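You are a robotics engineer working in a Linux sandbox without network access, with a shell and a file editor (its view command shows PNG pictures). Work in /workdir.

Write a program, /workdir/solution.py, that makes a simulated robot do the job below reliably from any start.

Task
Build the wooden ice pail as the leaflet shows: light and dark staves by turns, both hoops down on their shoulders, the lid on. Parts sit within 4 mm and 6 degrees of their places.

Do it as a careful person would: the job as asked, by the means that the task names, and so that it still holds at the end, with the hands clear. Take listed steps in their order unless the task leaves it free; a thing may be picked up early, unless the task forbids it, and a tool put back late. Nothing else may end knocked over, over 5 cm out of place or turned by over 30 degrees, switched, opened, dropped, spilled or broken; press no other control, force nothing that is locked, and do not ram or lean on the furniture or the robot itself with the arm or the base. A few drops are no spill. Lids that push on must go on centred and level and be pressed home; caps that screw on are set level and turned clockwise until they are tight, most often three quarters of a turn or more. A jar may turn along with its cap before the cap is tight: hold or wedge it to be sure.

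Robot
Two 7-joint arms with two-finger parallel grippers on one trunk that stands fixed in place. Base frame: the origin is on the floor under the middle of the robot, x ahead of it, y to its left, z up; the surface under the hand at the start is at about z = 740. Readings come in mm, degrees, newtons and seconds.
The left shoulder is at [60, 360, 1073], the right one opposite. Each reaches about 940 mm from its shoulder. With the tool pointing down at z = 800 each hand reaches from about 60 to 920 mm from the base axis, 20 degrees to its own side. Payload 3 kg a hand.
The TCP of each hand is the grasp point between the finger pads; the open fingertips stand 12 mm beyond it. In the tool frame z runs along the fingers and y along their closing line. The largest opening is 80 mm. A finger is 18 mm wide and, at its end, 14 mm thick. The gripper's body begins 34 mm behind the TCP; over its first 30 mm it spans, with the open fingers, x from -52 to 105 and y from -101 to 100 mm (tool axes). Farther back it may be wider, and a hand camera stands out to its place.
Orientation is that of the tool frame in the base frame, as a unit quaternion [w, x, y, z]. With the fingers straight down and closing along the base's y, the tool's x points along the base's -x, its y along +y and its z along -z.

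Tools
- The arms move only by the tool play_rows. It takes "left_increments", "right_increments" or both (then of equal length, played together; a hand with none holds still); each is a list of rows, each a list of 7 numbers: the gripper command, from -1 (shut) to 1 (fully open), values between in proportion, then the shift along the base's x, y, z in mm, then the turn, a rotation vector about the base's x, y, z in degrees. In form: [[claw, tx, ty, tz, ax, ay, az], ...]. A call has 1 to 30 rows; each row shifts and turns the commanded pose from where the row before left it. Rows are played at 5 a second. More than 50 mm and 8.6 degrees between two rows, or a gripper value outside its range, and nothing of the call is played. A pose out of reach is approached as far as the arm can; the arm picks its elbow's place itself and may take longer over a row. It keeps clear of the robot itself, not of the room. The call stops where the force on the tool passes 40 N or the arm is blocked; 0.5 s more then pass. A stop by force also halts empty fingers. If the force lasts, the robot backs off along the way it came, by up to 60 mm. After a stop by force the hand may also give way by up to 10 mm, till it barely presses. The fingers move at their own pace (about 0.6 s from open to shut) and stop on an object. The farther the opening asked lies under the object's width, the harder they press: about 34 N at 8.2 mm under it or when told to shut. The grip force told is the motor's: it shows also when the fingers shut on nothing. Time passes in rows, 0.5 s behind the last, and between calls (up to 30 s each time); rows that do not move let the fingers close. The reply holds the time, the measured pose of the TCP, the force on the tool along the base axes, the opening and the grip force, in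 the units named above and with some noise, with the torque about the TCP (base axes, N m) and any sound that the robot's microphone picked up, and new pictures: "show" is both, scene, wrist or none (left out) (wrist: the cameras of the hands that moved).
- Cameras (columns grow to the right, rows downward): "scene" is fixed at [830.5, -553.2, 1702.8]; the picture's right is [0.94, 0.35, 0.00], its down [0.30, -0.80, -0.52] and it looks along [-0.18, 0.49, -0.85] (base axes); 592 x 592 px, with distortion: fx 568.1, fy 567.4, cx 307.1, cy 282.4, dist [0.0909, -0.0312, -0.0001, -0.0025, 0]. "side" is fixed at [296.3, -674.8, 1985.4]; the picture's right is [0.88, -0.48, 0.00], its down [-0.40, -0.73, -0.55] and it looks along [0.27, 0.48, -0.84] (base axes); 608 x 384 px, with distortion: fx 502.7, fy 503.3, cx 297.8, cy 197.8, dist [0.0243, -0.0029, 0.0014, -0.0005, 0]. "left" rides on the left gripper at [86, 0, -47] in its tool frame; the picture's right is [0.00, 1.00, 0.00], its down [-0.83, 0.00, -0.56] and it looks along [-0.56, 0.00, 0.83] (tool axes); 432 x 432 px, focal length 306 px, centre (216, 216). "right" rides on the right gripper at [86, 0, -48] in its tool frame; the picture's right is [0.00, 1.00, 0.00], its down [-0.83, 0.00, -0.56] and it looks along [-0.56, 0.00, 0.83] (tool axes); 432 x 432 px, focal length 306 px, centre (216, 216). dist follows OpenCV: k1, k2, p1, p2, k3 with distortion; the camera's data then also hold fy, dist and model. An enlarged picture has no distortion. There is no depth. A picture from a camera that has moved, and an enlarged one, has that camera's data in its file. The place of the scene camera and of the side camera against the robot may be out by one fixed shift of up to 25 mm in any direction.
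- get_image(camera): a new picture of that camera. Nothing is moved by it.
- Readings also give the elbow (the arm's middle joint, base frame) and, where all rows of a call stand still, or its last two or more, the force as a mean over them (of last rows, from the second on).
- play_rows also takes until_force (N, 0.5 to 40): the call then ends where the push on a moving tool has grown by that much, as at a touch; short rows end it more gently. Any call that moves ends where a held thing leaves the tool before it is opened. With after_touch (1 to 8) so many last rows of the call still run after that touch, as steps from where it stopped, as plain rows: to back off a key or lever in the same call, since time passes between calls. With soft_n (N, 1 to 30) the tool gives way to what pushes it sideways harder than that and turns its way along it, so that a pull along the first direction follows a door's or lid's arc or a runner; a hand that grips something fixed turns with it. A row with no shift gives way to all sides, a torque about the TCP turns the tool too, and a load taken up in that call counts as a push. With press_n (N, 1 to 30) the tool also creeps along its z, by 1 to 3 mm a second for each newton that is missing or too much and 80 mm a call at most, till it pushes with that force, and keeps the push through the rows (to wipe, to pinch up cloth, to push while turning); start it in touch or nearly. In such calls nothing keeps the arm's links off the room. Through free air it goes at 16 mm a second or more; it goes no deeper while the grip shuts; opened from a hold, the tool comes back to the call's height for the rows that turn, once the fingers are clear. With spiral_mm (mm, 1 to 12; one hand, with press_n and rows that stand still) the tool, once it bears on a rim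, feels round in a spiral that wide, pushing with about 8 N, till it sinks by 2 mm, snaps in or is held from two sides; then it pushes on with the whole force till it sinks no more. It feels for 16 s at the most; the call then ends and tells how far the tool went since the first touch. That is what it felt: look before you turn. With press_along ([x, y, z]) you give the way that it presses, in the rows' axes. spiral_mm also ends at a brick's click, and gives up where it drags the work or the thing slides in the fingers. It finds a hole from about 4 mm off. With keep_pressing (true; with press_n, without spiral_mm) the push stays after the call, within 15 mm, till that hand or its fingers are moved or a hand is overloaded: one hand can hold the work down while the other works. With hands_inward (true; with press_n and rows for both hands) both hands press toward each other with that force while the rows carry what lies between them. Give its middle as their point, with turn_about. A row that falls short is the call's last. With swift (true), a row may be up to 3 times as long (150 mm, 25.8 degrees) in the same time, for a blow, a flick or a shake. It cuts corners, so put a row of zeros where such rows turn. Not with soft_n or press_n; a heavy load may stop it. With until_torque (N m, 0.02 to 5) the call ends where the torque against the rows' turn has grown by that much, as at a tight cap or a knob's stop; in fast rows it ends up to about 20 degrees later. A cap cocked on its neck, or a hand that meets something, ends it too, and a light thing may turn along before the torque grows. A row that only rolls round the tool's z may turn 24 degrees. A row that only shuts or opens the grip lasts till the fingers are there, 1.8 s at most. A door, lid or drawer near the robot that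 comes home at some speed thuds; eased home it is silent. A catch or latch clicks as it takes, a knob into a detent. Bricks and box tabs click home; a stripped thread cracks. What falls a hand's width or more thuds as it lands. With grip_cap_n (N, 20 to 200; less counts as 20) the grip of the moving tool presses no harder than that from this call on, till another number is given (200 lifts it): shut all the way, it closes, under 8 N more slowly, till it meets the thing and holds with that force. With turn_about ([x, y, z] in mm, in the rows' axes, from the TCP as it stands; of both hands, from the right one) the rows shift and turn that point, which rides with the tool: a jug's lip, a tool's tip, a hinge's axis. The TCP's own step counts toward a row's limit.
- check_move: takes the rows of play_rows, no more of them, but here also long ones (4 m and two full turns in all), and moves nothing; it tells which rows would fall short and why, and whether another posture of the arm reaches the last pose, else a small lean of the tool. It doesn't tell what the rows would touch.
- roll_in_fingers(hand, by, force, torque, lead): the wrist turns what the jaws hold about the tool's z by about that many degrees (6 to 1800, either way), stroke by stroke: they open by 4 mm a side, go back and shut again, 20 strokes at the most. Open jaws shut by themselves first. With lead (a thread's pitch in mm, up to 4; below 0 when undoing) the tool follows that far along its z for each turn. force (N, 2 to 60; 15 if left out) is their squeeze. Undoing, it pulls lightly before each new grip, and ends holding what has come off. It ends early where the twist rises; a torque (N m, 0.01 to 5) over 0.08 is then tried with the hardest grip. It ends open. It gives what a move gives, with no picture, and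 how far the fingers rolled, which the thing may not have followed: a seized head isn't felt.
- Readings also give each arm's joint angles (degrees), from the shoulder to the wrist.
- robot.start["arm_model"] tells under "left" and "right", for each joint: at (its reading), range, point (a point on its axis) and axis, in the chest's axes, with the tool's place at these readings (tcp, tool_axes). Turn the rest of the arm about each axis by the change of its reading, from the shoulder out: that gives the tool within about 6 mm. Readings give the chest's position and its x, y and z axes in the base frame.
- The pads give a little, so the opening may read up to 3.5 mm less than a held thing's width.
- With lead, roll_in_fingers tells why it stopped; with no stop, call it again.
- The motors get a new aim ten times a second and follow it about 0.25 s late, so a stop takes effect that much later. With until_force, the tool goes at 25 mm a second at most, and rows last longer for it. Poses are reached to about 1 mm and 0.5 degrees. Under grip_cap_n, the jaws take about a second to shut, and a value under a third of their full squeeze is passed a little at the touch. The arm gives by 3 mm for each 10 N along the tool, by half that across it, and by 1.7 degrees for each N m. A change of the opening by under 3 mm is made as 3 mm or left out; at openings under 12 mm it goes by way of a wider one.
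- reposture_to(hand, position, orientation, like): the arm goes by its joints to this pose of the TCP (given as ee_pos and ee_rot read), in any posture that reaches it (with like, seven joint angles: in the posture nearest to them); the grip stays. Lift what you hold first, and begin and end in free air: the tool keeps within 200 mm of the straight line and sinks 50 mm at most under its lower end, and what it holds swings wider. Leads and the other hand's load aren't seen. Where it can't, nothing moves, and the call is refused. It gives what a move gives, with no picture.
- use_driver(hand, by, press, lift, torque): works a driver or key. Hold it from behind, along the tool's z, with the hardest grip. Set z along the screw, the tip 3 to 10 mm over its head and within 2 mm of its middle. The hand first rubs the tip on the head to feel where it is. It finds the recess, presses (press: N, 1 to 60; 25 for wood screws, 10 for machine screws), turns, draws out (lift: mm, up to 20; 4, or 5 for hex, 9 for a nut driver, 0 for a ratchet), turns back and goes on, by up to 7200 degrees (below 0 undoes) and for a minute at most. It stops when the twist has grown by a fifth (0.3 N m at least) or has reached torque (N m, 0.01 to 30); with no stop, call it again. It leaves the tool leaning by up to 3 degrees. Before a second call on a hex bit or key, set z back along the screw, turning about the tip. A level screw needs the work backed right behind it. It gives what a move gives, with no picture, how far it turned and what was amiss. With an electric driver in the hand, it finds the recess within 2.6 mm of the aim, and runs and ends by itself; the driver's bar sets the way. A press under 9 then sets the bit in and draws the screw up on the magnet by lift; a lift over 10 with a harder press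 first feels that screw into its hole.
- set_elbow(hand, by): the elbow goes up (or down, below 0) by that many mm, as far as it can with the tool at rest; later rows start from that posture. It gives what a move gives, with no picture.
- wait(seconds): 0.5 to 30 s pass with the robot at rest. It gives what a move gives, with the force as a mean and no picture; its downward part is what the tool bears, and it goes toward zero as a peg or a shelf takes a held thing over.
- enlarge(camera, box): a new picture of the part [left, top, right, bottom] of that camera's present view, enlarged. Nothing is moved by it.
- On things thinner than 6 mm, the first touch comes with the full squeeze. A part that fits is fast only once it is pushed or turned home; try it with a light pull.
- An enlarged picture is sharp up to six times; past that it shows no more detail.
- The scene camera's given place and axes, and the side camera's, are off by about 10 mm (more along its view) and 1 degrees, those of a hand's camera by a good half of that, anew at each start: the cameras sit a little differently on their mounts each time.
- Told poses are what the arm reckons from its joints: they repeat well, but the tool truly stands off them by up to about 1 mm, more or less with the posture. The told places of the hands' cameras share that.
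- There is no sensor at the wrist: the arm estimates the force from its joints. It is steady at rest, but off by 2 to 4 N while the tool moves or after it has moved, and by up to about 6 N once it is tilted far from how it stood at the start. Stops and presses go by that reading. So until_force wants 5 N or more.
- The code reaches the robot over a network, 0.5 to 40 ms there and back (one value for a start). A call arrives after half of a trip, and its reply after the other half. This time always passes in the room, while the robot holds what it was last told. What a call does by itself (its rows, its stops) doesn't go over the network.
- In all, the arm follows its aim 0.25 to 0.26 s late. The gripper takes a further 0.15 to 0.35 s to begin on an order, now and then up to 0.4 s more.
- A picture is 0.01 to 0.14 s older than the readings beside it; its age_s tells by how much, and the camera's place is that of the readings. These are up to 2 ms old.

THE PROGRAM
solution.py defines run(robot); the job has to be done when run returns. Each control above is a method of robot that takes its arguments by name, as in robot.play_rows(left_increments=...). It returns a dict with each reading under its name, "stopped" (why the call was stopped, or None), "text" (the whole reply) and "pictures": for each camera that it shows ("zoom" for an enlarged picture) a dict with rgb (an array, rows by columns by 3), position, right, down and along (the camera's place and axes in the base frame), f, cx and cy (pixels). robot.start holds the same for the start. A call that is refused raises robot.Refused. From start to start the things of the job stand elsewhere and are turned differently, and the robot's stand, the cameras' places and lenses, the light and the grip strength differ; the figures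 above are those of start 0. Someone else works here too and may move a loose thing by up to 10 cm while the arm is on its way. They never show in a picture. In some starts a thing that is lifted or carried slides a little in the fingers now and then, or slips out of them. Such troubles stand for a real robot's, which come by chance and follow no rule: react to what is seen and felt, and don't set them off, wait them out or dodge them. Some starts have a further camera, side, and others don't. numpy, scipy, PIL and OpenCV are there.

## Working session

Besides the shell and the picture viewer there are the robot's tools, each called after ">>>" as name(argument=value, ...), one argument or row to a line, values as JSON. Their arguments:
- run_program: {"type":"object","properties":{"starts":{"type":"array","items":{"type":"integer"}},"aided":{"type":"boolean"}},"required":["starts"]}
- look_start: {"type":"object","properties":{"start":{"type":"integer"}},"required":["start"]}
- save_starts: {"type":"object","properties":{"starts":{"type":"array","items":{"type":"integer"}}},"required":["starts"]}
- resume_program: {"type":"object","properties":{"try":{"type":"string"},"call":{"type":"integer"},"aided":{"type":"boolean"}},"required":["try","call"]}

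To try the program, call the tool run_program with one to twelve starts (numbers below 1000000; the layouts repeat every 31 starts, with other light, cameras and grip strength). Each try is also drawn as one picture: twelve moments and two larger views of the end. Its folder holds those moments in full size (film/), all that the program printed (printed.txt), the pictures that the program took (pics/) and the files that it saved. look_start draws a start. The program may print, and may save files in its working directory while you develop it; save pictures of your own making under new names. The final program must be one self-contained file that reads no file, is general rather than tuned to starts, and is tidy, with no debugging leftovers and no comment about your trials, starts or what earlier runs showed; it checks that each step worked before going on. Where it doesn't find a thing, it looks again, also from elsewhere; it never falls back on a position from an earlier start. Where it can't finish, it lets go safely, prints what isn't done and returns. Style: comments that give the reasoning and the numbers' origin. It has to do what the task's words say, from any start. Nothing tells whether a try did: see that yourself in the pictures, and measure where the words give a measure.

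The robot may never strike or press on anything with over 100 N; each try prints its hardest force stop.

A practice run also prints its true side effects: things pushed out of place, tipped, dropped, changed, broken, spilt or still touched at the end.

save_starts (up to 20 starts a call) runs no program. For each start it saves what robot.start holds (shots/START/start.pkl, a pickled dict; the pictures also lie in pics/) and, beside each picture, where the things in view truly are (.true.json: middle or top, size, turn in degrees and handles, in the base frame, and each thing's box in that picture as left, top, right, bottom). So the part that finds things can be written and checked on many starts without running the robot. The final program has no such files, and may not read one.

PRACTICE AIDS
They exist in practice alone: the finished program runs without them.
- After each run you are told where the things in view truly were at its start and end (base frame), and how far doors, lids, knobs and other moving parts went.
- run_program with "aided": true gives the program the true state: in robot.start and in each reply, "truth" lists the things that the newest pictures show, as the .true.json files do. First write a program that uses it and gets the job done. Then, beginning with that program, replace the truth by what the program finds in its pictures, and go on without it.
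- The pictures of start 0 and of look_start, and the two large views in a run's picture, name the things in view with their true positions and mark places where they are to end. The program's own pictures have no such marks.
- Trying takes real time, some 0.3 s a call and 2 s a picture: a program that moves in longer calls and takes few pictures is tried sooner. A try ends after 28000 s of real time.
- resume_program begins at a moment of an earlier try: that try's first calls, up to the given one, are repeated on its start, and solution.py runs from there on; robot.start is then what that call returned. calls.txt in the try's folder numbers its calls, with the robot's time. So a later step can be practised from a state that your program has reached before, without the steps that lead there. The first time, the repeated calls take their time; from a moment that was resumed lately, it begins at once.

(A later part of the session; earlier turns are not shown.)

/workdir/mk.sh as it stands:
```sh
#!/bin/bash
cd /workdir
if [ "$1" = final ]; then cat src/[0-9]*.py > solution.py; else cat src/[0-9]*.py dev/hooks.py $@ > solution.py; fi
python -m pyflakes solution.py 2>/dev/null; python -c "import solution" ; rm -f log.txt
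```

>>> run_program(
  starts=[31,32,34,38,39,48,50,54,55,61],
)

```text
start 31: the program ran to its end; ended at 1445 s after 844 calls; force stops 0; side effects: pail lid was dropped, not set down; pail high was dropped, not set down; pail low was dropped, not set down; picture: runs/025_start31/film.png
truly, at the start (base frame, mm): pail foot middle [770.0, -28.0, 764.0], turned -90.0 degrees; light stave middle [625.0, 77.0, 804.0], turned -90.0 degrees; dark stave middle [624.0, -133.0, 804.0], turned -90.0 degrees; light stave middle [625.0, 160.0, 804.0], turned -90.0 degrees; dark stave middle [624.0, -216.0, 804.0], turned -90.0 degrees; light stave middle [625.0, 243.0, 804.0], turned -90.0 degrees; dark stave middle [624.0, -299.0, 804.0], turned -90.0 degrees; light stave middle [625.0, 326.0, 804.0], turned -90.0 degrees; dark stave middle [624.0, -382.0, 804.0], turned -90.0 degrees; black hoop middle [794.0, 369.0, 757.0], turned 37.0 degrees; brass hoop middle [754.0, -393.0, 755.0], turned 165.0 degrees; steel liner middle [779.0, 141.0, 801.0], turned 82.0 degrees; drain plate middle [718.0, -193.0, 793.0], turned -90.0 degrees; pail lid middle [836.0, -210.0, 770.0], turned -177.0 degrees; door lever middle [389.0, 622.0, 1021.0], turned to -0.0 degrees (shut 0.0, open 40.0); grey work board middle [740.0, -28.0, 750.0], turned -90.0 degrees
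truly, at the end (base frame, mm): pail foot middle [721.0, -28.0, 764.0], turned -76.0 degrees; light stave middle [664.0, -42.0, 814.0], turned -77.0 degrees; dark stave middle [671.0, 2.0, 814.0], turned -122.0 degrees; light stave middle [707.0, 29.0, 814.0], turned -166.0 degrees; dark stave middle [690.0, -78.0, 814.0], turned -32.0 degrees; light stave middle [735.0, -85.0, 814.0], turned 14.0 degrees; dark stave middle [771.0, -59.0, 814.0], turned 58.0 degrees; light stave middle [778.0, -15.0, 814.0], turned 104.0 degrees; dark stave middle [751.0, 22.0, 814.0], turned 149.0 degrees; black hoop middle [721.0, -28.0, 811.0], turned 13.0 degrees; brass hoop middle [721.0, -28.0, 851.0], turned -167.0 degrees; steel liner middle [721.0, -29.0, 831.0], turned 70.0 degrees; drain plate middle [720.0, -27.0, 827.0], turned -84.0 degrees; pail lid middle [720.0, -28.0, 897.0], turned -160.0 degrees; door lever middle [389.0, 622.0, 1021.0], turned to -0.0 degrees (shut 0.0, open 40.0)
truly, parts that move: door lever turns from 0 (shut) to 40 (open) degrees: -0 at the start, -0 to -0 on the way, -0 at the end
Setback: the left arm was stopped on its way: stopped in row 1 (left hand): the held thing left the tool; the commanded pose is now the measured one.
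Setback: the right arm was stopped on its way: stopped in row 6 (right hand): the held thing left the tool; the commanded pose is now the measured one.
Setback: the right arm was stopped on its way: stopped in row 7 (right hand): the held thing left the tool; the commanded pose is now the measured one.
Setback: dropped on purpose.
Setback: dropped on purpose.
Setback: dropped on purpose.
Setback: dropped on purpose.
Setback: dropped on purpose.
The pail is built.
calls 844 pics 177 robot time 1443.1 real 3591 cpu 595 elbows 425.8 -439.1

start 32: the program ran to its end; ended at 1462 s after 857 calls; force stops 0; side effects: none; picture: runs/025_start32/film.png
truly, at the start (base frame, mm): pail foot middle [770.0, 72.0, 764.0], turned -90.0 degrees; light stave middle [625.0, 177.0, 804.0], turned -90.0 degrees; dark stave middle [625.0, -33.0, 804.0], turned -90.0 degrees; light stave middle [625.0, 260.0, 804.0], turned -90.0 degrees; dark stave middle [625.0, -116.0, 804.0], turned -90.0 degrees; light stave middle [625.0, 343.0, 804.0], turned -90.0 degrees; dark stave middle [625.0, -199.0, 804.0], turned -90.0 degrees; light stave middle [625.0, 426.0, 804.0], turned -90.0 degrees; dark stave middle [625.0, -282.0, 804.0], turned -90.0 degrees; black hoop middle [796.0, 465.0, 757.0], turned -99.0 degrees; brass hoop middle [760.0, -290.0, 755.0], turned -175.0 degrees; steel liner middle [820.0, 232.0, 801.0], turned -90.0 degrees; drain plate middle [718.0, -93.0, 793.0], turned -90.0 degrees; pail lid middle [842.0, -86.0, 770.0], turned -90.0 degrees; door lever middle [389.0, 722.0, 1021.0], turned to -0.0 degrees (shut 0.0, open 40.0); grey work board middle [740.0, 72.0, 750.0], turned -90.0 degrees
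truly, at the end (base frame, mm): pail foot middle [713.0, 48.0, 764.0], turned -61.0 degrees; light stave middle [662.0, 20.0, 814.0], turned -61.0 degrees; dark stave middle [657.0, 64.0, 814.0], turned -106.0 degrees; light stave middle [685.0, 99.0, 814.0], turned -151.0 degrees; dark stave middle [697.0, -9.0, 814.0], turned -16.0 degrees; light stave middle [742.0, -3.0, 814.0], turned 29.0 degrees; dark stave middle [769.0, 32.0, 814.0], turned 74.0 degrees; light stave middle [764.0, 76.0, 814.0], turned 119.0 degrees; dark stave middle [730.0, 104.0, 814.0], turned 164.0 degrees; black hoop middle [714.0, 47.0, 811.0], turned 119.0 degrees; brass hoop middle [713.0, 48.0, 851.0], turned -61.0 degrees; steel liner middle [713.0, 48.0, 831.0], turned -90.0 degrees; drain plate middle [713.0, 48.0, 827.0], turned -94.0 degrees; pail lid middle [713.0, 47.0, 897.0], turned -87.0 degrees; door lever middle [389.0, 722.0, 1021.0], turned to -0.0 degrees (shut 0.0, open 40.0)
truly, parts that move: door lever turns from 0 (shut) to 40 (open) degrees: -0 at the start, -0 to -0 on the way, -0 at the end
Setback: the left arm was stopped on its way: stopped in row 8 (left hand): the held thing left the tool; the commanded pose is now the measured one.
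Setback: dropped on purpose.
Setback: dropped on purpose.
Setback: dropped on purpose.
Setback: dropped on purpose.
Setback: dropped on purpose.
The pail is built.
calls 857 pics 175 robot time 1459.2 real 3527 cpu 495 elbows 497.9 -421.2

start 34: the program ran to its end; ended at 1404 s after 704 calls; force stops 0; side effects: none; picture: runs/025_start34/film.png
truly, at the start (base frame, mm): pail foot middle [765.0, 2.0, 764.0], turned -92.0 degrees; light stave middle [623.0, 112.0, 804.0], turned -92.0 degrees; dark stave middle [616.0, -98.0, 804.0], turned -92.0 degrees; light stave middle [626.0, 195.0, 804.0], turned -92.0 degrees; dark stave middle [613.0, -181.0, 804.0], turned -92.0 degrees; light stave middle [629.0, 278.0, 804.0], turned -92.0 degrees; dark stave middle [610.0, -264.0, 804.0], turned -92.0 degrees; light stave middle [632.0, 361.0, 804.0], turned -92.0 degrees; dark stave middle [607.0, -347.0, 804.0], turned -92.0 degrees; black hoop middle [766.0, 354.0, 757.0], turned -44.0 degrees; brass hoop middle [759.0, -309.0, 755.0], turned -16.0 degrees; steel liner middle [821.0, 160.0, 801.0], turned -92.0 degrees; drain plate middle [707.0, -161.0, 793.0], turned -92.0 degrees; pail lid middle [831.0, -159.0, 770.0], turned -92.0 degrees; door lever middle [389.0, 622.0, 1021.0], turned to -0.0 degrees (shut 0.0, open 40.0); grey work board middle [735.0, 3.0, 750.0], turned -92.0 degrees
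truly, at the end (base frame, mm): pail foot middle [727.0, -5.0, 764.0], turned -73.0 degrees; light stave middle [672.0, -22.0, 814.0], turned -74.0 degrees; dark stave middle [676.0, 23.0, 814.0], turned -118.0 degrees; light stave middle [710.0, 51.0, 814.0], turned -163.0 degrees; dark stave middle [699.0, -57.0, 814.0], turned -28.0 degrees; light stave middle [743.0, -61.0, 814.0], turned 17.0 degrees; dark stave middle [778.0, -34.0, 814.0], turned 61.0 degrees; light stave middle [782.0, 10.0, 814.0], turned 107.0 degrees; dark stave middle [754.0, 47.0, 814.0], turned 151.0 degrees; black hoop middle [727.0, -5.0, 811.0], turned 17.0 degrees; brass hoop middle [715.0, 35.0, 845.0], turned 16.0 degrees; steel liner middle [821.0, 160.0, 801.0], turned -92.0 degrees; drain plate middle [707.0, -161.0, 793.0], turned -92.0 degrees; pail lid middle [831.0, -159.0, 770.0], turned -92.0 degrees; door lever middle [389.0, 622.0, 1021.0], turned to -0.0 degrees (shut 0.0, open 40.0)
truly, parts that move: door lever turns from 0 (shut) to 40 (open) degrees: -0 at the start, -0 to -0 on the way, -0 at the end
Setback: dropped on purpose.
Setback: dropped on purpose.
Setback: no way to move the brass hoop.
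Setback: no way to move the brass hoop.
Setback: no way to move the brass hoop.
Setback: no way to move the brass hoop.
Setback: no way to move the brass hoop.
Setback: no way to move the brass hoop.
Setback: no way to move the brass hoop.
Setback: no way to move the brass hoop.
Setback: no way to move the brass hoop.
Setback: no way to move the brass hoop.
Setback: no way to move the brass hoop.
Setback: no way to move the brass hoop.
Setback: no way to move the brass hoop.
Not finished: no way to move the brass hoop.  Not on the pail: brass hoop, liner, drain plate, lid
calls 704 pics 169 robot time 1404.1 real 3482 cpu 559 elbows 434.0 -420.0

start 38: the program ran to its end; ended at 1901 s after 925 calls; force stops 0; side effects: none; picture: runs/025_start38/film.png
truly, at the start (base frame, mm): pail foot middle [762.0, -74.0, 764.0], turned -89.0 degrees; light stave middle [614.0, 28.0, 804.0], turned -89.0 degrees; dark stave middle [619.0, -182.0, 804.0], turned -89.0 degrees; light stave middle [612.0, 111.0, 804.0], turned -89.0 degrees; dark stave middle [621.0, -265.0, 804.0], turned -89.0 degrees; light stave middle [611.0, 194.0, 804.0], turned -89.0 degrees; dark stave middle [622.0, -348.0, 804.0], turned -89.0 degrees; light stave middle [609.0, 277.0, 804.0], turned -89.0 degrees; dark stave middle [624.0, -431.0, 804.0], turned -89.0 degrees; black hoop middle [755.0, 300.0, 757.0], turned -114.0 degrees; brass hoop middle [756.0, -449.0, 755.0], turned 11.0 degrees; steel liner middle [790.0, 103.0, 801.0], turned -98.0 degrees; drain plate middle [714.0, -240.0, 793.0], turned -89.0 degrees; pail lid middle [837.0, -230.0, 770.0], turned -89.0 degrees; grey work board middle [732.0, -74.0, 750.0], turned -89.0 degrees
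truly, at the end (base frame, mm): pail foot middle [690.0, -75.0, 764.0], turned -80.0 degrees; light stave middle [633.0, -86.0, 814.0], turned -80.0 degrees; dark stave middle [642.0, -42.0, 814.0], turned -125.0 degrees; light stave middle [679.0, -18.0, 814.0], turned -170.0 degrees; dark stave middle [657.0, -123.0, 814.0], turned -35.0 degrees; light stave middle [700.0, -133.0, 814.0], turned 10.0 degrees; dark stave middle [723.0, -27.0, 814.0], turned 145.0 degrees; light stave middle [748.0, -65.0, 814.0], turned 101.0 degrees; dark stave middle [738.0, -109.0, 814.0], turned 55.0 degrees; black hoop middle [690.0, -76.0, 811.0], turned 100.0 degrees; brass hoop middle [860.0, -193.0, 765.0], turned 42.0 degrees; steel liner middle [584.0, -174.0, 808.0], turned -79.0 degrees; drain plate middle [714.0, -240.0, 793.0], turned -89.0 degrees; pail lid middle [818.0, -259.0, 770.0], turned -97.0 degrees; door lever middle [389.0, 572.0, 1021.0], turned to -0.0 degrees (shut 0.0, open 40.0)
truly, parts that move: door lever turns from 0 (shut) to 40 (open) degrees: -0 at the start, -0 to -0 on the way, -0 at the end
Setback: dropped on purpose.
Setback: dropped on purpose.
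Setback: the fingers missed the lid.
Setback: the fingers missed the lid.
Setback: the fingers missed the lid.
Setback: the fingers missed the lid.
Setback: the fingers missed the lid.
Setback: the fingers missed the lid.
Setback: the fingers missed the lid.
Setback: the fingers missed the lid.
Setback: the fingers missed the lid.
Setback: the fingers missed the lid.
Setback: the fingers missed the lid.
Setback: the fingers missed the lid.
Setback: the fingers missed the lid.
Not finished: the fingers missed the lid.  Not on the pail: brass hoop, liner, drain plate, lid
calls 925 pics 195 robot time 1900.7 real 3923 cpu 630 elbows 383.1 -487.0

start 39: the program ran to its end; ended at 1460 s after 736 calls; force stops 0; side effects: none; picture: runs/025_start39/film.png
truly, at the start (base frame, mm): pail foot middle [770.0, -28.0, 764.0], turned -90.0 degrees; light stave middle [625.0, 77.0, 804.0], turned -90.0 degrees; dark stave middle [625.0, -133.0, 804.0], turned -90.0 degrees; light stave middle [625.0, 160.0, 804.0], turned -90.0 degrees; dark stave middle [625.0, -216.0, 804.0], turned -90.0 degrees; light stave middle [625.0, 243.0, 804.0], turned -90.0 degrees; dark stave middle [625.0, -299.0, 804.0], turned -90.0 degrees; light stave middle [625.0, 326.0, 804.0], turned -90.0 degrees; dark stave middle [625.0, -382.0, 804.0], turned -90.0 degrees; black hoop middle [756.0, 322.0, 757.0], turned -130.0 degrees; brass hoop middle [811.0, -395.0, 755.0], turned -6.0 degrees; steel liner middle [857.0, 136.0, 801.0], turned -2.0 degrees; drain plate middle [718.0, -193.0, 793.0], turned -90.0 degrees; pail lid middle [842.0, -186.0, 770.0], turned -90.0 degrees; grey work board middle [740.0, -28.0, 750.0], turned -90.0 degrees
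truly, at the end (base frame, mm): pail foot middle [722.0, -26.0, 764.0], turned -76.0 degrees; light stave middle [665.0, -40.0, 814.0], turned -76.0 degrees; dark stave middle [671.0, 4.0, 814.0], turned -121.0 degrees; light stave middle [707.0, 31.0, 814.0], turned -166.0 degrees; dark stave middle [692.0, -76.0, 814.0], turned -31.0 degrees; light stave middle [736.0, -82.0, 814.0], turned 14.0 degrees; dark stave middle [773.0, -55.0, 814.0], turned 59.0 degrees; light stave middle [779.0, -11.0, 814.0], turned 104.0 degrees; dark stave middle [752.0, 25.0, 814.0], turned 150.0 degrees; black hoop middle [722.0, -26.0, 811.0], turned 105.0 degrees; brass hoop middle [722.0, -25.0, 851.0], turned 104.0 degrees; steel liner middle [861.0, 137.0, 801.0], turned 1.0 degrees; drain plate middle [718.0, -193.0, 793.0], turned -90.0 degrees; pail lid middle [842.0, -186.0, 770.0], turned -90.0 degrees
Setback: dropped on purpose.
Setback: dropped on purpose.
Setback: no way to move the liner.
Setback: no way to move the liner.
Setback: no way to move the liner.
Setback: no way to move the liner.
Setback: no way to move the liner.
Setback: no way to move the liner.
Setback: no way to move the liner.
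Setback: no way to move the liner.
Setback: no way to move the liner.
Setback: no way to move the liner.
Setback: no way to move the liner.
Setback: no way to move the liner.
Setback: no way to move the liner.
Not finished: no way to move the liner.  Not on the pail: liner, drain plate, lid
calls 736 pics 177 robot time 1459.8 real 3674 cpu 634 elbows 427.9 -431.0

start 48: the program ran to its end; ended at 1679 s after 847 calls; force stops 0; side effects: none; picture: runs/025_start48/film.png
truly, at the start (base frame, mm): pail foot middle [772.0, -80.0, 764.0], turned -91.0 degrees; light stave middle [628.0, 27.0, 804.0], turned -91.0 degrees; dark stave middle [625.0, -183.0, 804.0], turned -91.0 degrees; light stave middle [629.0, 110.0, 804.0], turned -91.0 degrees; dark stave middle [624.0, -266.0, 804.0], turned -91.0 degrees; light stave middle [630.0, 193.0, 804.0], turned -91.0 degrees; dark stave middle [623.0, -349.0, 804.0], turned -91.0 degrees; light stave middle [631.0, 276.0, 804.0], turned -91.0 degrees; dark stave middle [621.0, -432.0, 804.0], turned -91.0 degrees; black hoop middle [805.0, 276.0, 757.0], turned -20.0 degrees; brass hoop middle [787.0, -399.0, 755.0], turned -1.0 degrees; steel liner middle [824.0, 79.0, 801.0], turned -91.0 degrees; drain plate middle [718.0, -245.0, 793.0], turned -91.0 degrees; pail lid middle [842.0, -239.0, 770.0], turned -91.0 degrees; door lever middle [389.0, 572.0, 1021.0], turned to -0.0 degrees (shut 0.0, open 40.0)
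truly, at the end (base frame, mm): pail foot middle [692.0, -81.0, 764.0], turned -82.0 degrees; light stave middle [635.0, -89.0, 814.0], turned -81.0 degrees; dark stave middle [645.0, -46.0, 814.0], turned -127.0 degrees; light stave middle [683.0, -23.0, 814.0], turned -171.0 degrees; dark stave middle [657.0, -127.0, 814.0], turned -37.0 degrees; light stave middle [702.0, -138.0, 814.0], turned 9.0 degrees; dark stave middle [727.0, -34.0, 814.0], turned 143.0 degrees; light stave middle [750.0, -72.0, 814.0], turned 99.0 degrees; dark stave middle [740.0, -115.0, 814.0], turned 54.0 degrees; black hoop middle [692.0, -81.0, 811.0], turned -82.0 degrees; brass hoop middle [692.0, -80.0, 851.0], turned 99.0 degrees; steel liner middle [692.0, -80.0, 831.0], turned -83.0 degrees; drain plate middle [728.0, -280.0, 775.0], turned 133.0 degrees; pail lid middle [842.0, -239.0, 770.0], turned -91.0 degrees; door lever middle [389.0, 572.0, 1021.0], turned to -0.0 degrees (shut 0.0, open 40.0)
truly, parts that move: door lever turns from 0 (shut) to 40 (open) degrees: -0 at the start, -0 to -0 on the way, -0 at the end
Setback: dropped on purpose.
Setback: the liner is not where it was.
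Setback: dropped on purpose.
Setback: dropped on purpose.
Setback: no way to move the drain plate.
Setback: no way to move the drain plate.
Setback: no way to move the drain plate.
Setback: no way to move the drain plate.
Setback: no way to move the drain plate.
Setback: no way to move the drain plate.
Setback: no way to move the drain plate.
Setback: no way to move the drain plate.
Setback: no way to move the drain plate.
Setback: no way to move the drain plate.
Setback: no way to move the drain plate.
Setback: no way to move the drain plate.
Setback: no way to move the drain plate.
Not finished: no way to move the drain plate.  Not on the pail: drain plate, lid
calls 847 pics 200 robot time 1679.4 real 4654 cpu 1382 elbows 408.9 -489.0

start 50: the program ran to its end; ended at 1330 s after 792 calls; force stops 1, the hardest at 85 N; side effects: pail liner was dropped, not set down; pail high was dropped, not set down; pail lid was dropped, not set down; picture: runs/025_start50/film.png
truly, at the start (base frame, mm): pail foot middle [760.0, -48.0, 764.0], turned -92.0 degrees; light stave middle [617.0, 62.0, 804.0], turned -92.0 degrees; dark stave middle [611.0, -148.0, 804.0], turned -92.0 degrees; light stave middle [620.0, 145.0, 804.0], turned -92.0 degrees; dark stave middle [609.0, -231.0, 804.0], turned -92.0 degrees; light stave middle [622.0, 227.0, 804.0], turned -92.0 degrees; dark stave middle [606.0, -314.0, 804.0], turned -92.0 degrees; light stave middle [625.0, 310.0, 804.0], turned -92.0 degrees; dark stave middle [604.0, -397.0, 804.0], turned -92.0 degrees; black hoop middle [763.0, 282.0, 757.0], turned -178.0 degrees; brass hoop middle [763.0, -378.0, 755.0], turned -171.0 degrees; steel liner middle [746.0, 137.0, 801.0], turned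 172.0 degrees; drain plate middle [694.0, -220.0, 793.0], turned -57.0 degrees; pail lid middle [827.0, -208.0, 770.0], turned -92.0 degrees; grey work board middle [730.0, -47.0, 750.0], turned -92.0 degrees; door lever middle [389.0, 622.0, 1021.0], turned to -0.0 degrees (shut 0.0, open 40.0)
truly, at the end (base frame, mm): pail foot middle [692.0, -108.0, 764.0], turned -129.0 degrees; light stave middle [647.0, -71.0, 814.0], turned -129.0 degrees; dark stave middle [687.0, -50.0, 814.0], turned -174.0 degrees; light stave middle [729.0, -63.0, 814.0], turned 141.0 degrees; dark stave middle [634.0, -115.0, 814.0], turned -84.0 degrees; light stave middle [656.0, -153.0, 814.0], turned -39.0 degrees; dark stave middle [750.0, -102.0, 814.0], turned 95.0 degrees; light stave middle [738.0, -145.0, 814.0], turned 51.0 degrees; dark stave middle [698.0, -166.0, 814.0], turned 6.0 degrees; black hoop middle [693.0, -108.0, 811.0], turned -39.0 degrees; brass hoop middle [693.0, -107.0, 851.0], turned 141.0 degrees; steel liner middle [693.0, -109.0, 831.0], turned 173.0 degrees; drain plate middle [693.0, -108.0, 827.0], turned -87.0 degrees; pail lid middle [693.0, -108.0, 897.0], turned -102.0 degrees; door lever middle [389.0, 622.0, 1021.0], turned to -0.0 degrees (shut 0.0, open 40.0)
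truly, parts that move: door lever turns from 0 (shut) to 40 (open) degrees: -0 at the start, -0 to -0 on the way, -0 at the end
Setback: dropped on purpose.
Setback: the black hoop is not seen in the fingers.
While putting a part down: the left arm was stopped on its way: stopped in row 8 (left hand): the force on the tool passed its limit at 85 N (the readings are from after the stop); the commanded pose is now the measured one.
Setback: dropped on purpose.
Setback: dropped on purpose.
Setback: dropped on purpose.
Setback: dropped on purpose.
The pail is built.
calls 792 pics 167 robot time 1327.7 real 3601 cpu 555 elbows 409.1 -463.1

start 54: the program ran to its end; ended at 1290 s after 686 calls; force stops 0; side effects: none; picture: runs/025_start54/film.png
truly, at the start (base frame, mm): pail foot middle [769.0, 25.0, 764.0], turned -90.0 degrees; light stave middle [624.0, 130.0, 804.0], turned -90.0 degrees; dark stave middle [623.0, -80.0, 804.0], turned -90.0 degrees; light stave middle [624.0, 213.0, 804.0], turned -90.0 degrees; dark stave middle [622.0, -163.0, 804.0], turned -90.0 degrees; light stave middle [624.0, 296.0, 804.0], turned -90.0 degrees; dark stave middle [622.0, -246.0, 804.0], turned -90.0 degrees; light stave middle [625.0, 379.0, 804.0], turned -90.0 degrees; dark stave middle [621.0, -329.0, 804.0], turned -90.0 degrees; black hoop middle [803.0, 410.0, 757.0], turned 62.0 degrees; brass hoop middle [787.0, -294.0, 755.0], turned 0.0 degrees; steel liner middle [863.0, 193.0, 801.0], turned 87.0 degrees; drain plate middle [716.0, -140.0, 793.0], turned -90.0 degrees; pail lid middle [840.0, -134.0, 770.0], turned -90.0 degrees; grey work board middle [739.0, 25.0, 750.0], turned -90.0 degrees
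truly, at the end (base frame, mm): pail foot middle [728.0, 23.0, 764.0], turned -62.0 degrees; light stave middle [676.0, -4.0, 814.0], turned -62.0 degrees; dark stave middle [672.0, 40.0, 814.0], turned -107.0 degrees; light stave middle [700.0, 74.0, 814.0], turned -152.0 degrees; dark stave middle [711.0, -33.0, 814.0], turned -17.0 degrees; light stave middle [780.0, 50.0, 814.0], turned 118.0 degrees; dark stave middle [784.0, 5.0, 814.0], turned 73.0 degrees; light stave middle [755.0, -29.0, 814.0], turned 28.0 degrees; dark stave middle [745.0, 79.0, 814.0], turned 163.0 degrees; black hoop middle [806.0, 151.0, 812.0], turned -32.0 degrees; brass hoop middle [787.0, -294.0, 755.0], turned 0.0 degrees; steel liner middle [863.0, 193.0, 801.0], turned 87.0 degrees; drain plate middle [716.0, -140.0, 793.0], turned -90.0 degrees; pail lid middle [840.0, -134.0, 770.0], turned -90.0 degrees; door lever middle [389.0, 672.0, 1021.0], turned to -0.0 degrees (shut 0.0, open 40.0)
truly, parts that move: door lever turns from 0 (shut) to 40 (open) degrees: -0 at the start, -0 to -0 on the way, -0 at the end
Setback: the left arm was stopped on its way: stopped in row 6 (left hand): the held thing left the tool; the commanded pose is now the measured one.
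Setback: dropped on purpose.
Setback: no way to move the black hoop.
Setback: no way to move the black hoop.
Setback: no way to move the black hoop.
Setback: no way to move the black hoop.
Setback: no way to move the black hoop.
Setback: no way to move the black hoop.
Setback: no way to move the black hoop.
Setback: no way to move the black hoop.
Setback: no way to move the black hoop.
Setback: no way to move the black hoop.
Setback: no way to move the black hoop.
Setback: no way to move the black hoop.
Setback: no way to move the black hoop.
Not finished: no way to move the black hoop.  Not on the pail: black hoop, brass hoop, liner, drain plate, lid
calls 686 pics 164 robot time 1290.4 real 3152 cpu 514 elbows 431.1 -397.0

start 55: the program ran to its end; ended at 1283 s after 667 calls; force stops 0; side effects: none; picture: runs/025_start55/film.png
truly, at the start (base frame, mm): pail foot middle [770.0, 23.0, 764.0], turned -87.0 degrees; light stave middle [619.0, 120.0, 804.0], turned -87.0 degrees; dark stave middle [631.0, -89.0, 804.0], turned -87.0 degrees; light stave middle [615.0, 203.0, 804.0], turned -87.0 degrees; dark stave middle [635.0, -172.0, 804.0], turned -87.0 degrees; light stave middle [610.0, 286.0, 804.0], turned -87.0 degrees; dark stave middle [640.0, -255.0, 804.0], turned -87.0 degrees; light stave middle [606.0, 369.0, 804.0], turned -87.0 degrees; dark stave middle [644.0, -338.0, 804.0], turned -87.0 degrees; black hoop middle [789.0, 372.0, 757.0], turned 132.0 degrees; brass hoop middle [807.0, -293.0, 755.0], turned 3.0 degrees; steel liner middle [811.0, 186.0, 801.0], turned -87.0 degrees; drain plate middle [727.0, -144.0, 793.0], turned -87.0 degrees; pail lid middle [851.0, -130.0, 770.0], turned -87.0 degrees
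truly, at the end (base frame, mm): pail foot middle [725.0, 10.0, 764.0], turned -68.0 degrees; light stave middle [670.0, -12.0, 814.0], turned -68.0 degrees; dark stave middle [668.0, 32.0, 815.0], turned -113.0 degrees; light stave middle [702.0, 62.0, 815.0], turned -158.0 degrees; dark stave middle [702.0, -44.0, 814.0], turned -23.0 degrees; light stave middle [746.0, -44.0, 814.0], turned 22.0 degrees; dark stave middle [779.0, -13.0, 814.0], turned 67.0 degrees; light stave middle [779.0, 31.0, 814.0], turned 112.0 degrees; dark stave middle [746.0, 61.0, 814.0], turned 157.0 degrees; black hoop middle [745.0, 110.0, 807.0], turned 127.0 degrees; brass hoop middle [807.0, -293.0, 755.0], turned 3.0 degrees; steel liner middle [811.0, 186.0, 801.0], turned -87.0 degrees; drain plate middle [727.0, -144.0, 793.0], turned -87.0 degrees; pail lid middle [851.0, -130.0, 770.0], turned -87.0 degrees; door lever middle [389.0, 722.0, 1021.0], turned to -0.0 degrees (shut 0.0, open 40.0)
truly, parts that move: door lever turns from 0 (shut) to 40 (open) degrees: -0 at the start, -0 to -0 on the way, -0 at the end
Setback: the left arm was stopped on its way: stopped in row 6 (left hand): the held thing left the tool; the commanded pose is now the measured one.
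Setback: dropped on purpose.
Setback: no way to move the black hoop.
Setback: no way to move the black hoop.
Setback: no way to move the black hoop.
Setback: no way to move the black hoop.
Setback: no way to move the black hoop.
Setback: no way to move the black hoop.
Setback: no way to move the black hoop.
Setback: no way to move the black hoop.
Setback: no way to move the black hoop.
Setback: no way to move the black hoop.
Setback: no way to move the black hoop.
Setback: no way to move the black hoop.
Setback: no way to move the black hoop.
Not finished: no way to move the black hoop.  Not on the pail: black hoop, brass hoop, liner, drain plate, lid
calls 667 pics 161 robot time 1282.8 real 2969 cpu 425 elbows 434.1 -403.2

start 61: the program ran to its end; ended at 1499 s after 856 calls; force stops 0; side effects: none; picture: runs/025_start61/film.png
truly, at the start (base frame, mm): pail foot middle [812.0, 26.0, 764.0], turned -88.0 degrees; light stave middle [664.0, 127.0, 804.0], turned -88.0 degrees; dark stave middle [670.0, -83.0, 804.0], turned -88.0 degrees; light stave middle [662.0, 210.0, 804.0], turned -88.0 degrees; dark stave middle [672.0, -166.0, 804.0], turned -88.0 degrees; light stave middle [660.0, 293.0, 804.0], turned -88.0 degrees; dark stave middle [674.0, -249.0, 804.0], turned -88.0 degrees; light stave middle [657.0, 376.0, 804.0], turned -88.0 degrees; dark stave middle [676.0, -332.0, 804.0], turned -88.0 degrees; black hoop middle [840.0, 403.0, 757.0], turned 6.0 degrees; brass hoop middle [843.0, -350.0, 755.0], turned 74.0 degrees; steel liner middle [846.0, 191.0, 801.0], turned 8.0 degrees; drain plate middle [765.0, -140.0, 793.0], turned -88.0 degrees; pail lid middle [907.0, -178.0, 770.0], turned 5.0 degrees; grey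 work board middle [782.0, 25.0, 750.0], turned -88.0 degrees
truly, at the end (base frame, mm): pail foot middle [727.0, 24.0, 764.0], turned -59.0 degrees; light stave middle [676.0, -6.0, 814.0], turned -59.0 degrees; dark stave middle [670.0, 38.0, 814.0], turned -104.0 degrees; light stave middle [697.0, 74.0, 814.0], turned -149.0 degrees; dark stave middle [712.0, -33.0, 814.0], turned -14.0 degrees; light stave middle [777.0, 53.0, 814.0], turned 121.0 degrees; dark stave middle [783.0, 9.0, 814.0], turned 76.0 degrees; light stave middle [756.0, -27.0, 814.0], turned 31.0 degrees; dark stave middle [740.0, 80.0, 814.0], turned 166.0 degrees; black hoop middle [727.0, 24.0, 811.0], turned 121.0 degrees; brass hoop middle [727.0, 24.0, 851.0], turned 121.0 degrees; steel liner middle [727.0, 23.0, 831.0], turned 16.0 degrees; drain plate middle [726.0, 24.0, 827.0], turned -96.0 degrees; pail lid middle [727.0, 23.0, 897.0], turned 2.0 degrees
truly, parts that move: door lever turns from 0 (shut) to 40 (open) degrees: -0 at the start, -0 to -0 on the way, -0 at the end
Setback: dropped on purpose.
Setback: dropped on purpose.
Setback: dropped on purpose.
Setback: the lid is not where it was.
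Setback: the lid is not seen in the fingers.
Setback: the lid is not seen in the fingers.
Setback: dropped on purpose.
The pail is built.
calls 856 pics 179 robot time 1496.5 real 3897 cpu 759 elbows 423.1 -410.1
```

```bash
cd /workdir && ./mk.sh final && grep -c "DEV HOOKS\|on purpose" solution.py; for n in 31 32 34 38 39 48 50 54 55 61; do echo "== $n"; grep -E "DROPPED| again |held thing left" runs/025_start$n/log.txt | sed 's/: the held thing left.*commanded//' | awk '{k=$0; sub(/^\[[^]]*\]/,"",k); k=substr(k,1,60); if(k!=p) print substr($0,1,150); p=k}' | head -12; done
```

```text
0
== 31
[  56 t  98.8]    STOP  row 1 (left hand) p [0.8, -1.3, -0.3] [626.5, 78.4, 874.1] w 0.0 [298.9, 334.9, 1294.9] [-5.2, 34.6, 34.3, 107.5, -26.0, 46.2,
[  56 t  98.8]    SETBACK in lift the left arm was stopped on its way: stopped in row 1 (left hand) pose is now the measured one []
[  81 t 131.6]  again light stave found [623.59  76.6  804.62] lean 0 xz -0.00 [0.83, 0.83, 0.49, 0.48, 0.48, 0.44]
[ 260 t 415.4]    STOP  row 6 (right hand)  [0.6, 0.8, -1.1] [625.9, -132.7, 948.5] w 0.0 [244.9, -339.8, 1341.9] [-7.1, 21.3, 30.8, 112.5, -14.1, 49.
[ 260 t 415.4]    SETBACK in lift the right arm was stopped on its way: stopped in row 6 (right hand) pose is now the measured one []
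[ 285 t 447.7]  again dark stave found [ 623.96 -131.76  804.6 ] lean 0 xz 0.00 [0.82, 0.82, 0.82, 0.82, 0.82, 0.52]
[ 402 t 643.6]    STOP  row 7 (right hand)  [-0.7, 1.1, -1.3] [625.9, -381.8, 962.5] w 0.0 [206.8, -392.1, 1363.1] [-18.2, 12.8, 11.0, 119.5, 24.8, 53
[ 402 t 643.6]    SETBACK in lift the right arm was stopped on its way: stopped in row 7 (right hand) pose is now the measured one []
[ 427 t 675.7]  again dark stave found [ 623.38 -380.07  804.69] lean 0 xz 0.00 [0.83, 0.83, 0.83, 0.83, 0.83, 0.52]
[ 476 t 778.8]    DROPPED black hoop near [729.95 322.17 911.5 ]
[ 501 t 812.8]  again black hoop found [794.05 366.92 757.14] lean 0 xz 0.00 [0.8, 0.8, 0.72, 0.72, 0.72, 0.72]
[ 552 t 919.1]   DROPPED brass hoop near [ 664.53 -208.91  931.41]
== 32
[ 169 t 266.3]   STOP  row 8 (left hand) p [0.3, -2.0, -0.3] [666.1, 223.8, 993.7] w 0.0 [219.9, 350.1, 1358.0] [-5.7, 15.1, 18.5, 113.1, -0.4, 46.9, 
[ 169 t 266.3]   SETBACK in add the left arm was stopped on its way: stopped in row 8 (left hand) pose is now the measured one []
[ 196 t 301.5]  again light stave found [716.95 225.93 755.04] lean 89 xz 1.00 [0.74, 0.73, 0.73, 0.73, 0.51, 0.43]
[ 467 t 744.2]    DROPPED liner near [583.35 450.06 937.45]
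[ 492 t 777.2]  again liner found [623.37 504.67 798.85] lean 5 xz -0.00 [0.66, 0.64, 0.64, 0.63, 0.6, 0.6]
[ 507 t 834.5]   DROPPED black hoop near [717.07 221.27 933.  ]
[ 532 t 868.3]  again black hoop found [791.12 198.04 755.17] lean 1 xz -0.02 [0.69, 0.62, 0.62, 0.62, 0.47, 0.46]
[ 607 t1012.3]   DROPPED brass hoop near [ 694.59 -260.03  931.08]
[ 632 t1045.5]  again brass hoop found [ 765.56 -233.65  754.39] lean 1 xz -0.00 [0.72, 0.63, 0.63, 0.63, 0.52, 0.49]
[ 720 t1200.1]    DROPPED drain plate near [718.07 -94.3  944.11]
[ 747 t1235.4]  again drain plate found [719.06 -90.34 793.65] lean 0 xz 0.00 [0.69, 0.68, 0.45, 0.37, 0.37, 0.35]
[ 797 t1343.3]    DROPPED lid near [842.16 -86.63 828.82]
== 34
[ 361 t 552.0]    DROPPED black hoop near [708.72 410.22 889.94]
[ 386 t 585.0]  again black hoop found [765.88 354.92 757.2 ] lean 0 xz -0.00 [0.83, 0.76, 0.75, 0.75, 0.55, 0.48]
[ 437 t 693.8]   DROPPED brass hoop near [660.21 -54.74 931.92]
[ 462 t 727.6]  again brass hoop found [925.63 149.3  788.32] lean 41 xz 0.55 [0.57, 0.56, 0.56, 0.55, 0.55, 0.55]
== 38
[ 361 t 552.5]    DROPPED liner near [ 576.8  -158.42  915.83]
[ 386 t 586.5]  again liner found [ 582.36 -174.05  809.84] lean 159 xz 0.35 [0.79, 0.78, 0.78, 0.78, 0.77, 0.77]
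[ 436 t 697.8]   DROPPED brass hoop near [ 701.12 -172.88  937.42]
[ 461 t 731.3]  again brass hoop found [ 875.82 -162.5   764.67] lean 9 xz -0.15 [0.83, 0.83, 0.76, 0.76, 0.75, 0.75]
== 39
[ 394 t 598.9]    DROPPED brass hoop near [ 736.9  -387.38  931.06]
[ 419 t 631.8]  again brass hoop found [ 810.54 -394.44  754.23] lean 0 xz 0.01 [0.65, 0.59, 0.59, 0.59, 0.53, 0.51]
[ 469 t 732.4]    DROPPED liner near [840.62 180.44 895.75]
[ 494 t 766.3]  again liner found [858.9  139.25 797.13] lean 177 xz 0.04 [0.64, 0.6, 0.6, 0.6, 0.6, 0.6]
== 48
[ 394 t 603.2]   DROPPED brass hoop near [ 712.24 -365.1   930.54]
[ 419 t 636.4]  again brass hoop found [ 783.7  -341.42  754.27] lean 0 xz 0.00 [0.79, 0.79, 0.74, 0.74, 0.73, 0.73]
[ 483 t 756.1]  again liner found [824.29  78.55 801.09] lean 1 xz 0.01 [0.64, 0.63, 0.59, 0.59, 0.59, 0.58]
[ 499 t 810.7]   DROPPED liner near [ 801.28  101.04 1003.97]
[ 526 t 846.2]  again liner found [814.54  66.44 801.37] lean 1 xz -0.01 [0.64, 0.61, 0.61, 0.6, 0.58, 0.58]
[ 578 t 950.4]   DROPPED drain plate near [ 709.16 -189.83  991.6 ]
[ 605 t 985.6]  again drain plate found [ 728.49 -280.07  774.77] lean 117 xz 0.89 [0.73, 0.5, 0.46, 0.46, 0.44, 0.42]
== 50
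[ 359 t 539.0]    DROPPED black hoop near [684.85 280.12 890.81]
[ 384 t 572.1]  again black hoop found [731.8  279.42 756.76] lean 0 xz 0.00 [0.72, 0.71, 0.65, 0.65, 0.65, 0.64]
[ 446 t 689.0]  again black hoop found [558.15 270.37 755.98] lean 16 xz 0.27 [0.74, 0.68, 0.67, 0.64, 0.56, 0.52]
[ 495 t 796.7]    DROPPED brass hoop near [ 690.79 -389.58  920.98]
[ 520 t 829.1]  again brass hoop found [ 764.28 -378.57  754.11] lean 1 xz -0.01 [0.73, 0.64, 0.64, 0.63, 0.27, 0.27]
[ 571 t 933.6]   DROPPED liner near [ 689.89   74.13 1002.85]
[ 598 t 968.5]  again liner found [720.85  16.24 800.3 ] lean 0 xz 0.00 [0.7, 0.67, 0.67, 0.67, 0.67, 0.63]
[ 650 t1071.4]   DROPPED drain plate near [ 693.79 -208.72  991.26]
[ 677 t1105.8]  again drain plate found [ 699.64 -231.6   806.21] lean 37 xz 0.59 [0.67, 0.52, 0.43, 0.36, 0.32, 0.15]
[ 732 t1216.2]    DROPPED lid near [ 827.79 -208.08  942.49]
[ 757 t1249.8]  again lid found [ 826.84 -208.25  769.91] lean 0 xz 0.01 [0.74, 0.59, 0.42, 0.37, 0.35, 0.35]
== 54
[  57 t 101.4]   STOP  row 6 (left hand) p [-1.9, 0.5, 1.1] [693.4, 43.0, 985.9] w 0.0 [302.0, 303.0, 1284.0] [3.7, 36.5, 30.0, 83.6, -19.4, 65.1, -53
[  57 t 101.4]   SETBACK in add the left arm was stopped on its way: stopped in row 6 (left hand) pose is now the measured one []
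[  84 t 136.5]  again light stave found [678.34  57.92 804.73] lean 0 xz -0.00 [0.71, 0.7, 0.56, 0.38, 0.34, 0.31]
[ 419 t 654.1]   DROPPED black hoop near [724.46 203.19 934.5 ]
[ 444 t 687.1]  again black hoop found [806.46 150.14 811.68] lean 55 xz -0.42 [0.73, 0.66, 0.65, 0.64, 0.57, 0.56]
== 55
[ 118 t 189.9]    STOP  row 6 (left hand) p [0.6, -0.8, -0.9] [617.7, 204.6, 933.1] w 0.0 [228.1, 356.8, 1352.9] [-12.8, 17.5, 29.3, 120.0, -12.2, 45.
[ 118 t 189.9]    SETBACK in lift the left arm was stopped on its way: stopped in row 6 (left hand) pose is now the measured one []
[ 143 t 222.9]  again light stave found [615.02 204.18 804.8 ] lean 0 xz -0.01 [0.84, 0.84, 0.84, 0.83, 0.83, 0.5]
[ 400 t 632.6]   DROPPED black hoop near [694.75 205.95 933.  ]
[ 425 t 666.6]  again black hoop found [745.19 110.48 807.81] lean 54 xz 0.58 [0.72, 0.68, 0.66, 0.65, 0.64, 0.47]
== 61
[ 363 t 557.1]   DROPPED black hoop near [717.18 217.58 934.94]
[ 388 t 590.2]  again black hoop found [781.03 164.67 810.81] lean 58 xz -0.60 [0.65, 0.58, 0.57, 0.57, 0.48, 0.48]
[ 466 t 738.7]    DROPPED brass hoop near [ 823.12 -421.48  888.87]
[ 491 t 773.0]  again brass hoop found [ 842.57 -350.8   755.16] lean 0 xz 0.00 [0.75, 0.67, 0.66, 0.66, 0.55, 0.55]
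[ 577 t 926.8]    DROPPED drain plate near [ 764.45 -140.34  873.21]
[ 602 t 960.6]  again drain plate found [ 763.57 -140.84  793.56] lean 0 xz -0.00 [0.78, 0.52, 0.41, 0.38, 0.35, 0.33]
[ 676 t1094.9]  again lid found [ 906.04 -178.56  770.03] lean 1 xz 0.01 [0.77, 0.62, 0.58, 0.45, 0.45, 0.42]
[ 732 t1212.8]  again lid found [ 906.21 -179.06  769.85] lean 1 xz -0.00 [0.76, 0.76, 0.65, 0.51, 0.45, 0.44]
[ 783 t1323.8]  again lid found [ 905.41 -178.3   770.08] lean 0 xz 0.01 [0.77, 0.56, 0.5, 0.47, 0.47, 0.44]
[ 797 t1379.3]    DROPPED lid near [ 906.66 -177.94  903.3 ]
[ 822 t1414.0]  again lid found [ 904.53 -177.27  770.82] lean 0 xz 0.01 [0.75, 0.56, 0.51, 0.46, 0.46, 0.44]
```

```bash
cd /workdir && python - <<'EOF'
import cv2,numpy as np,glob
ims=[]
for n in (34,38,39,48,54,55):
    im=cv2.imread(f'runs/025_start{n}/film.png'); c=im[600:1000,760:1160].copy()
    cv2.putText(c,str(n),(5,25),0,0.9,(0,0,255),2); ims.append(cv2.resize(c,None,fx=1.3,fy=1.3))
cv2.imwrite('v/a.png',np.vstack([np.hstack(ims[:3]),np.hstack(ims[3:])]))
EOF
```

```text
(no output)
```

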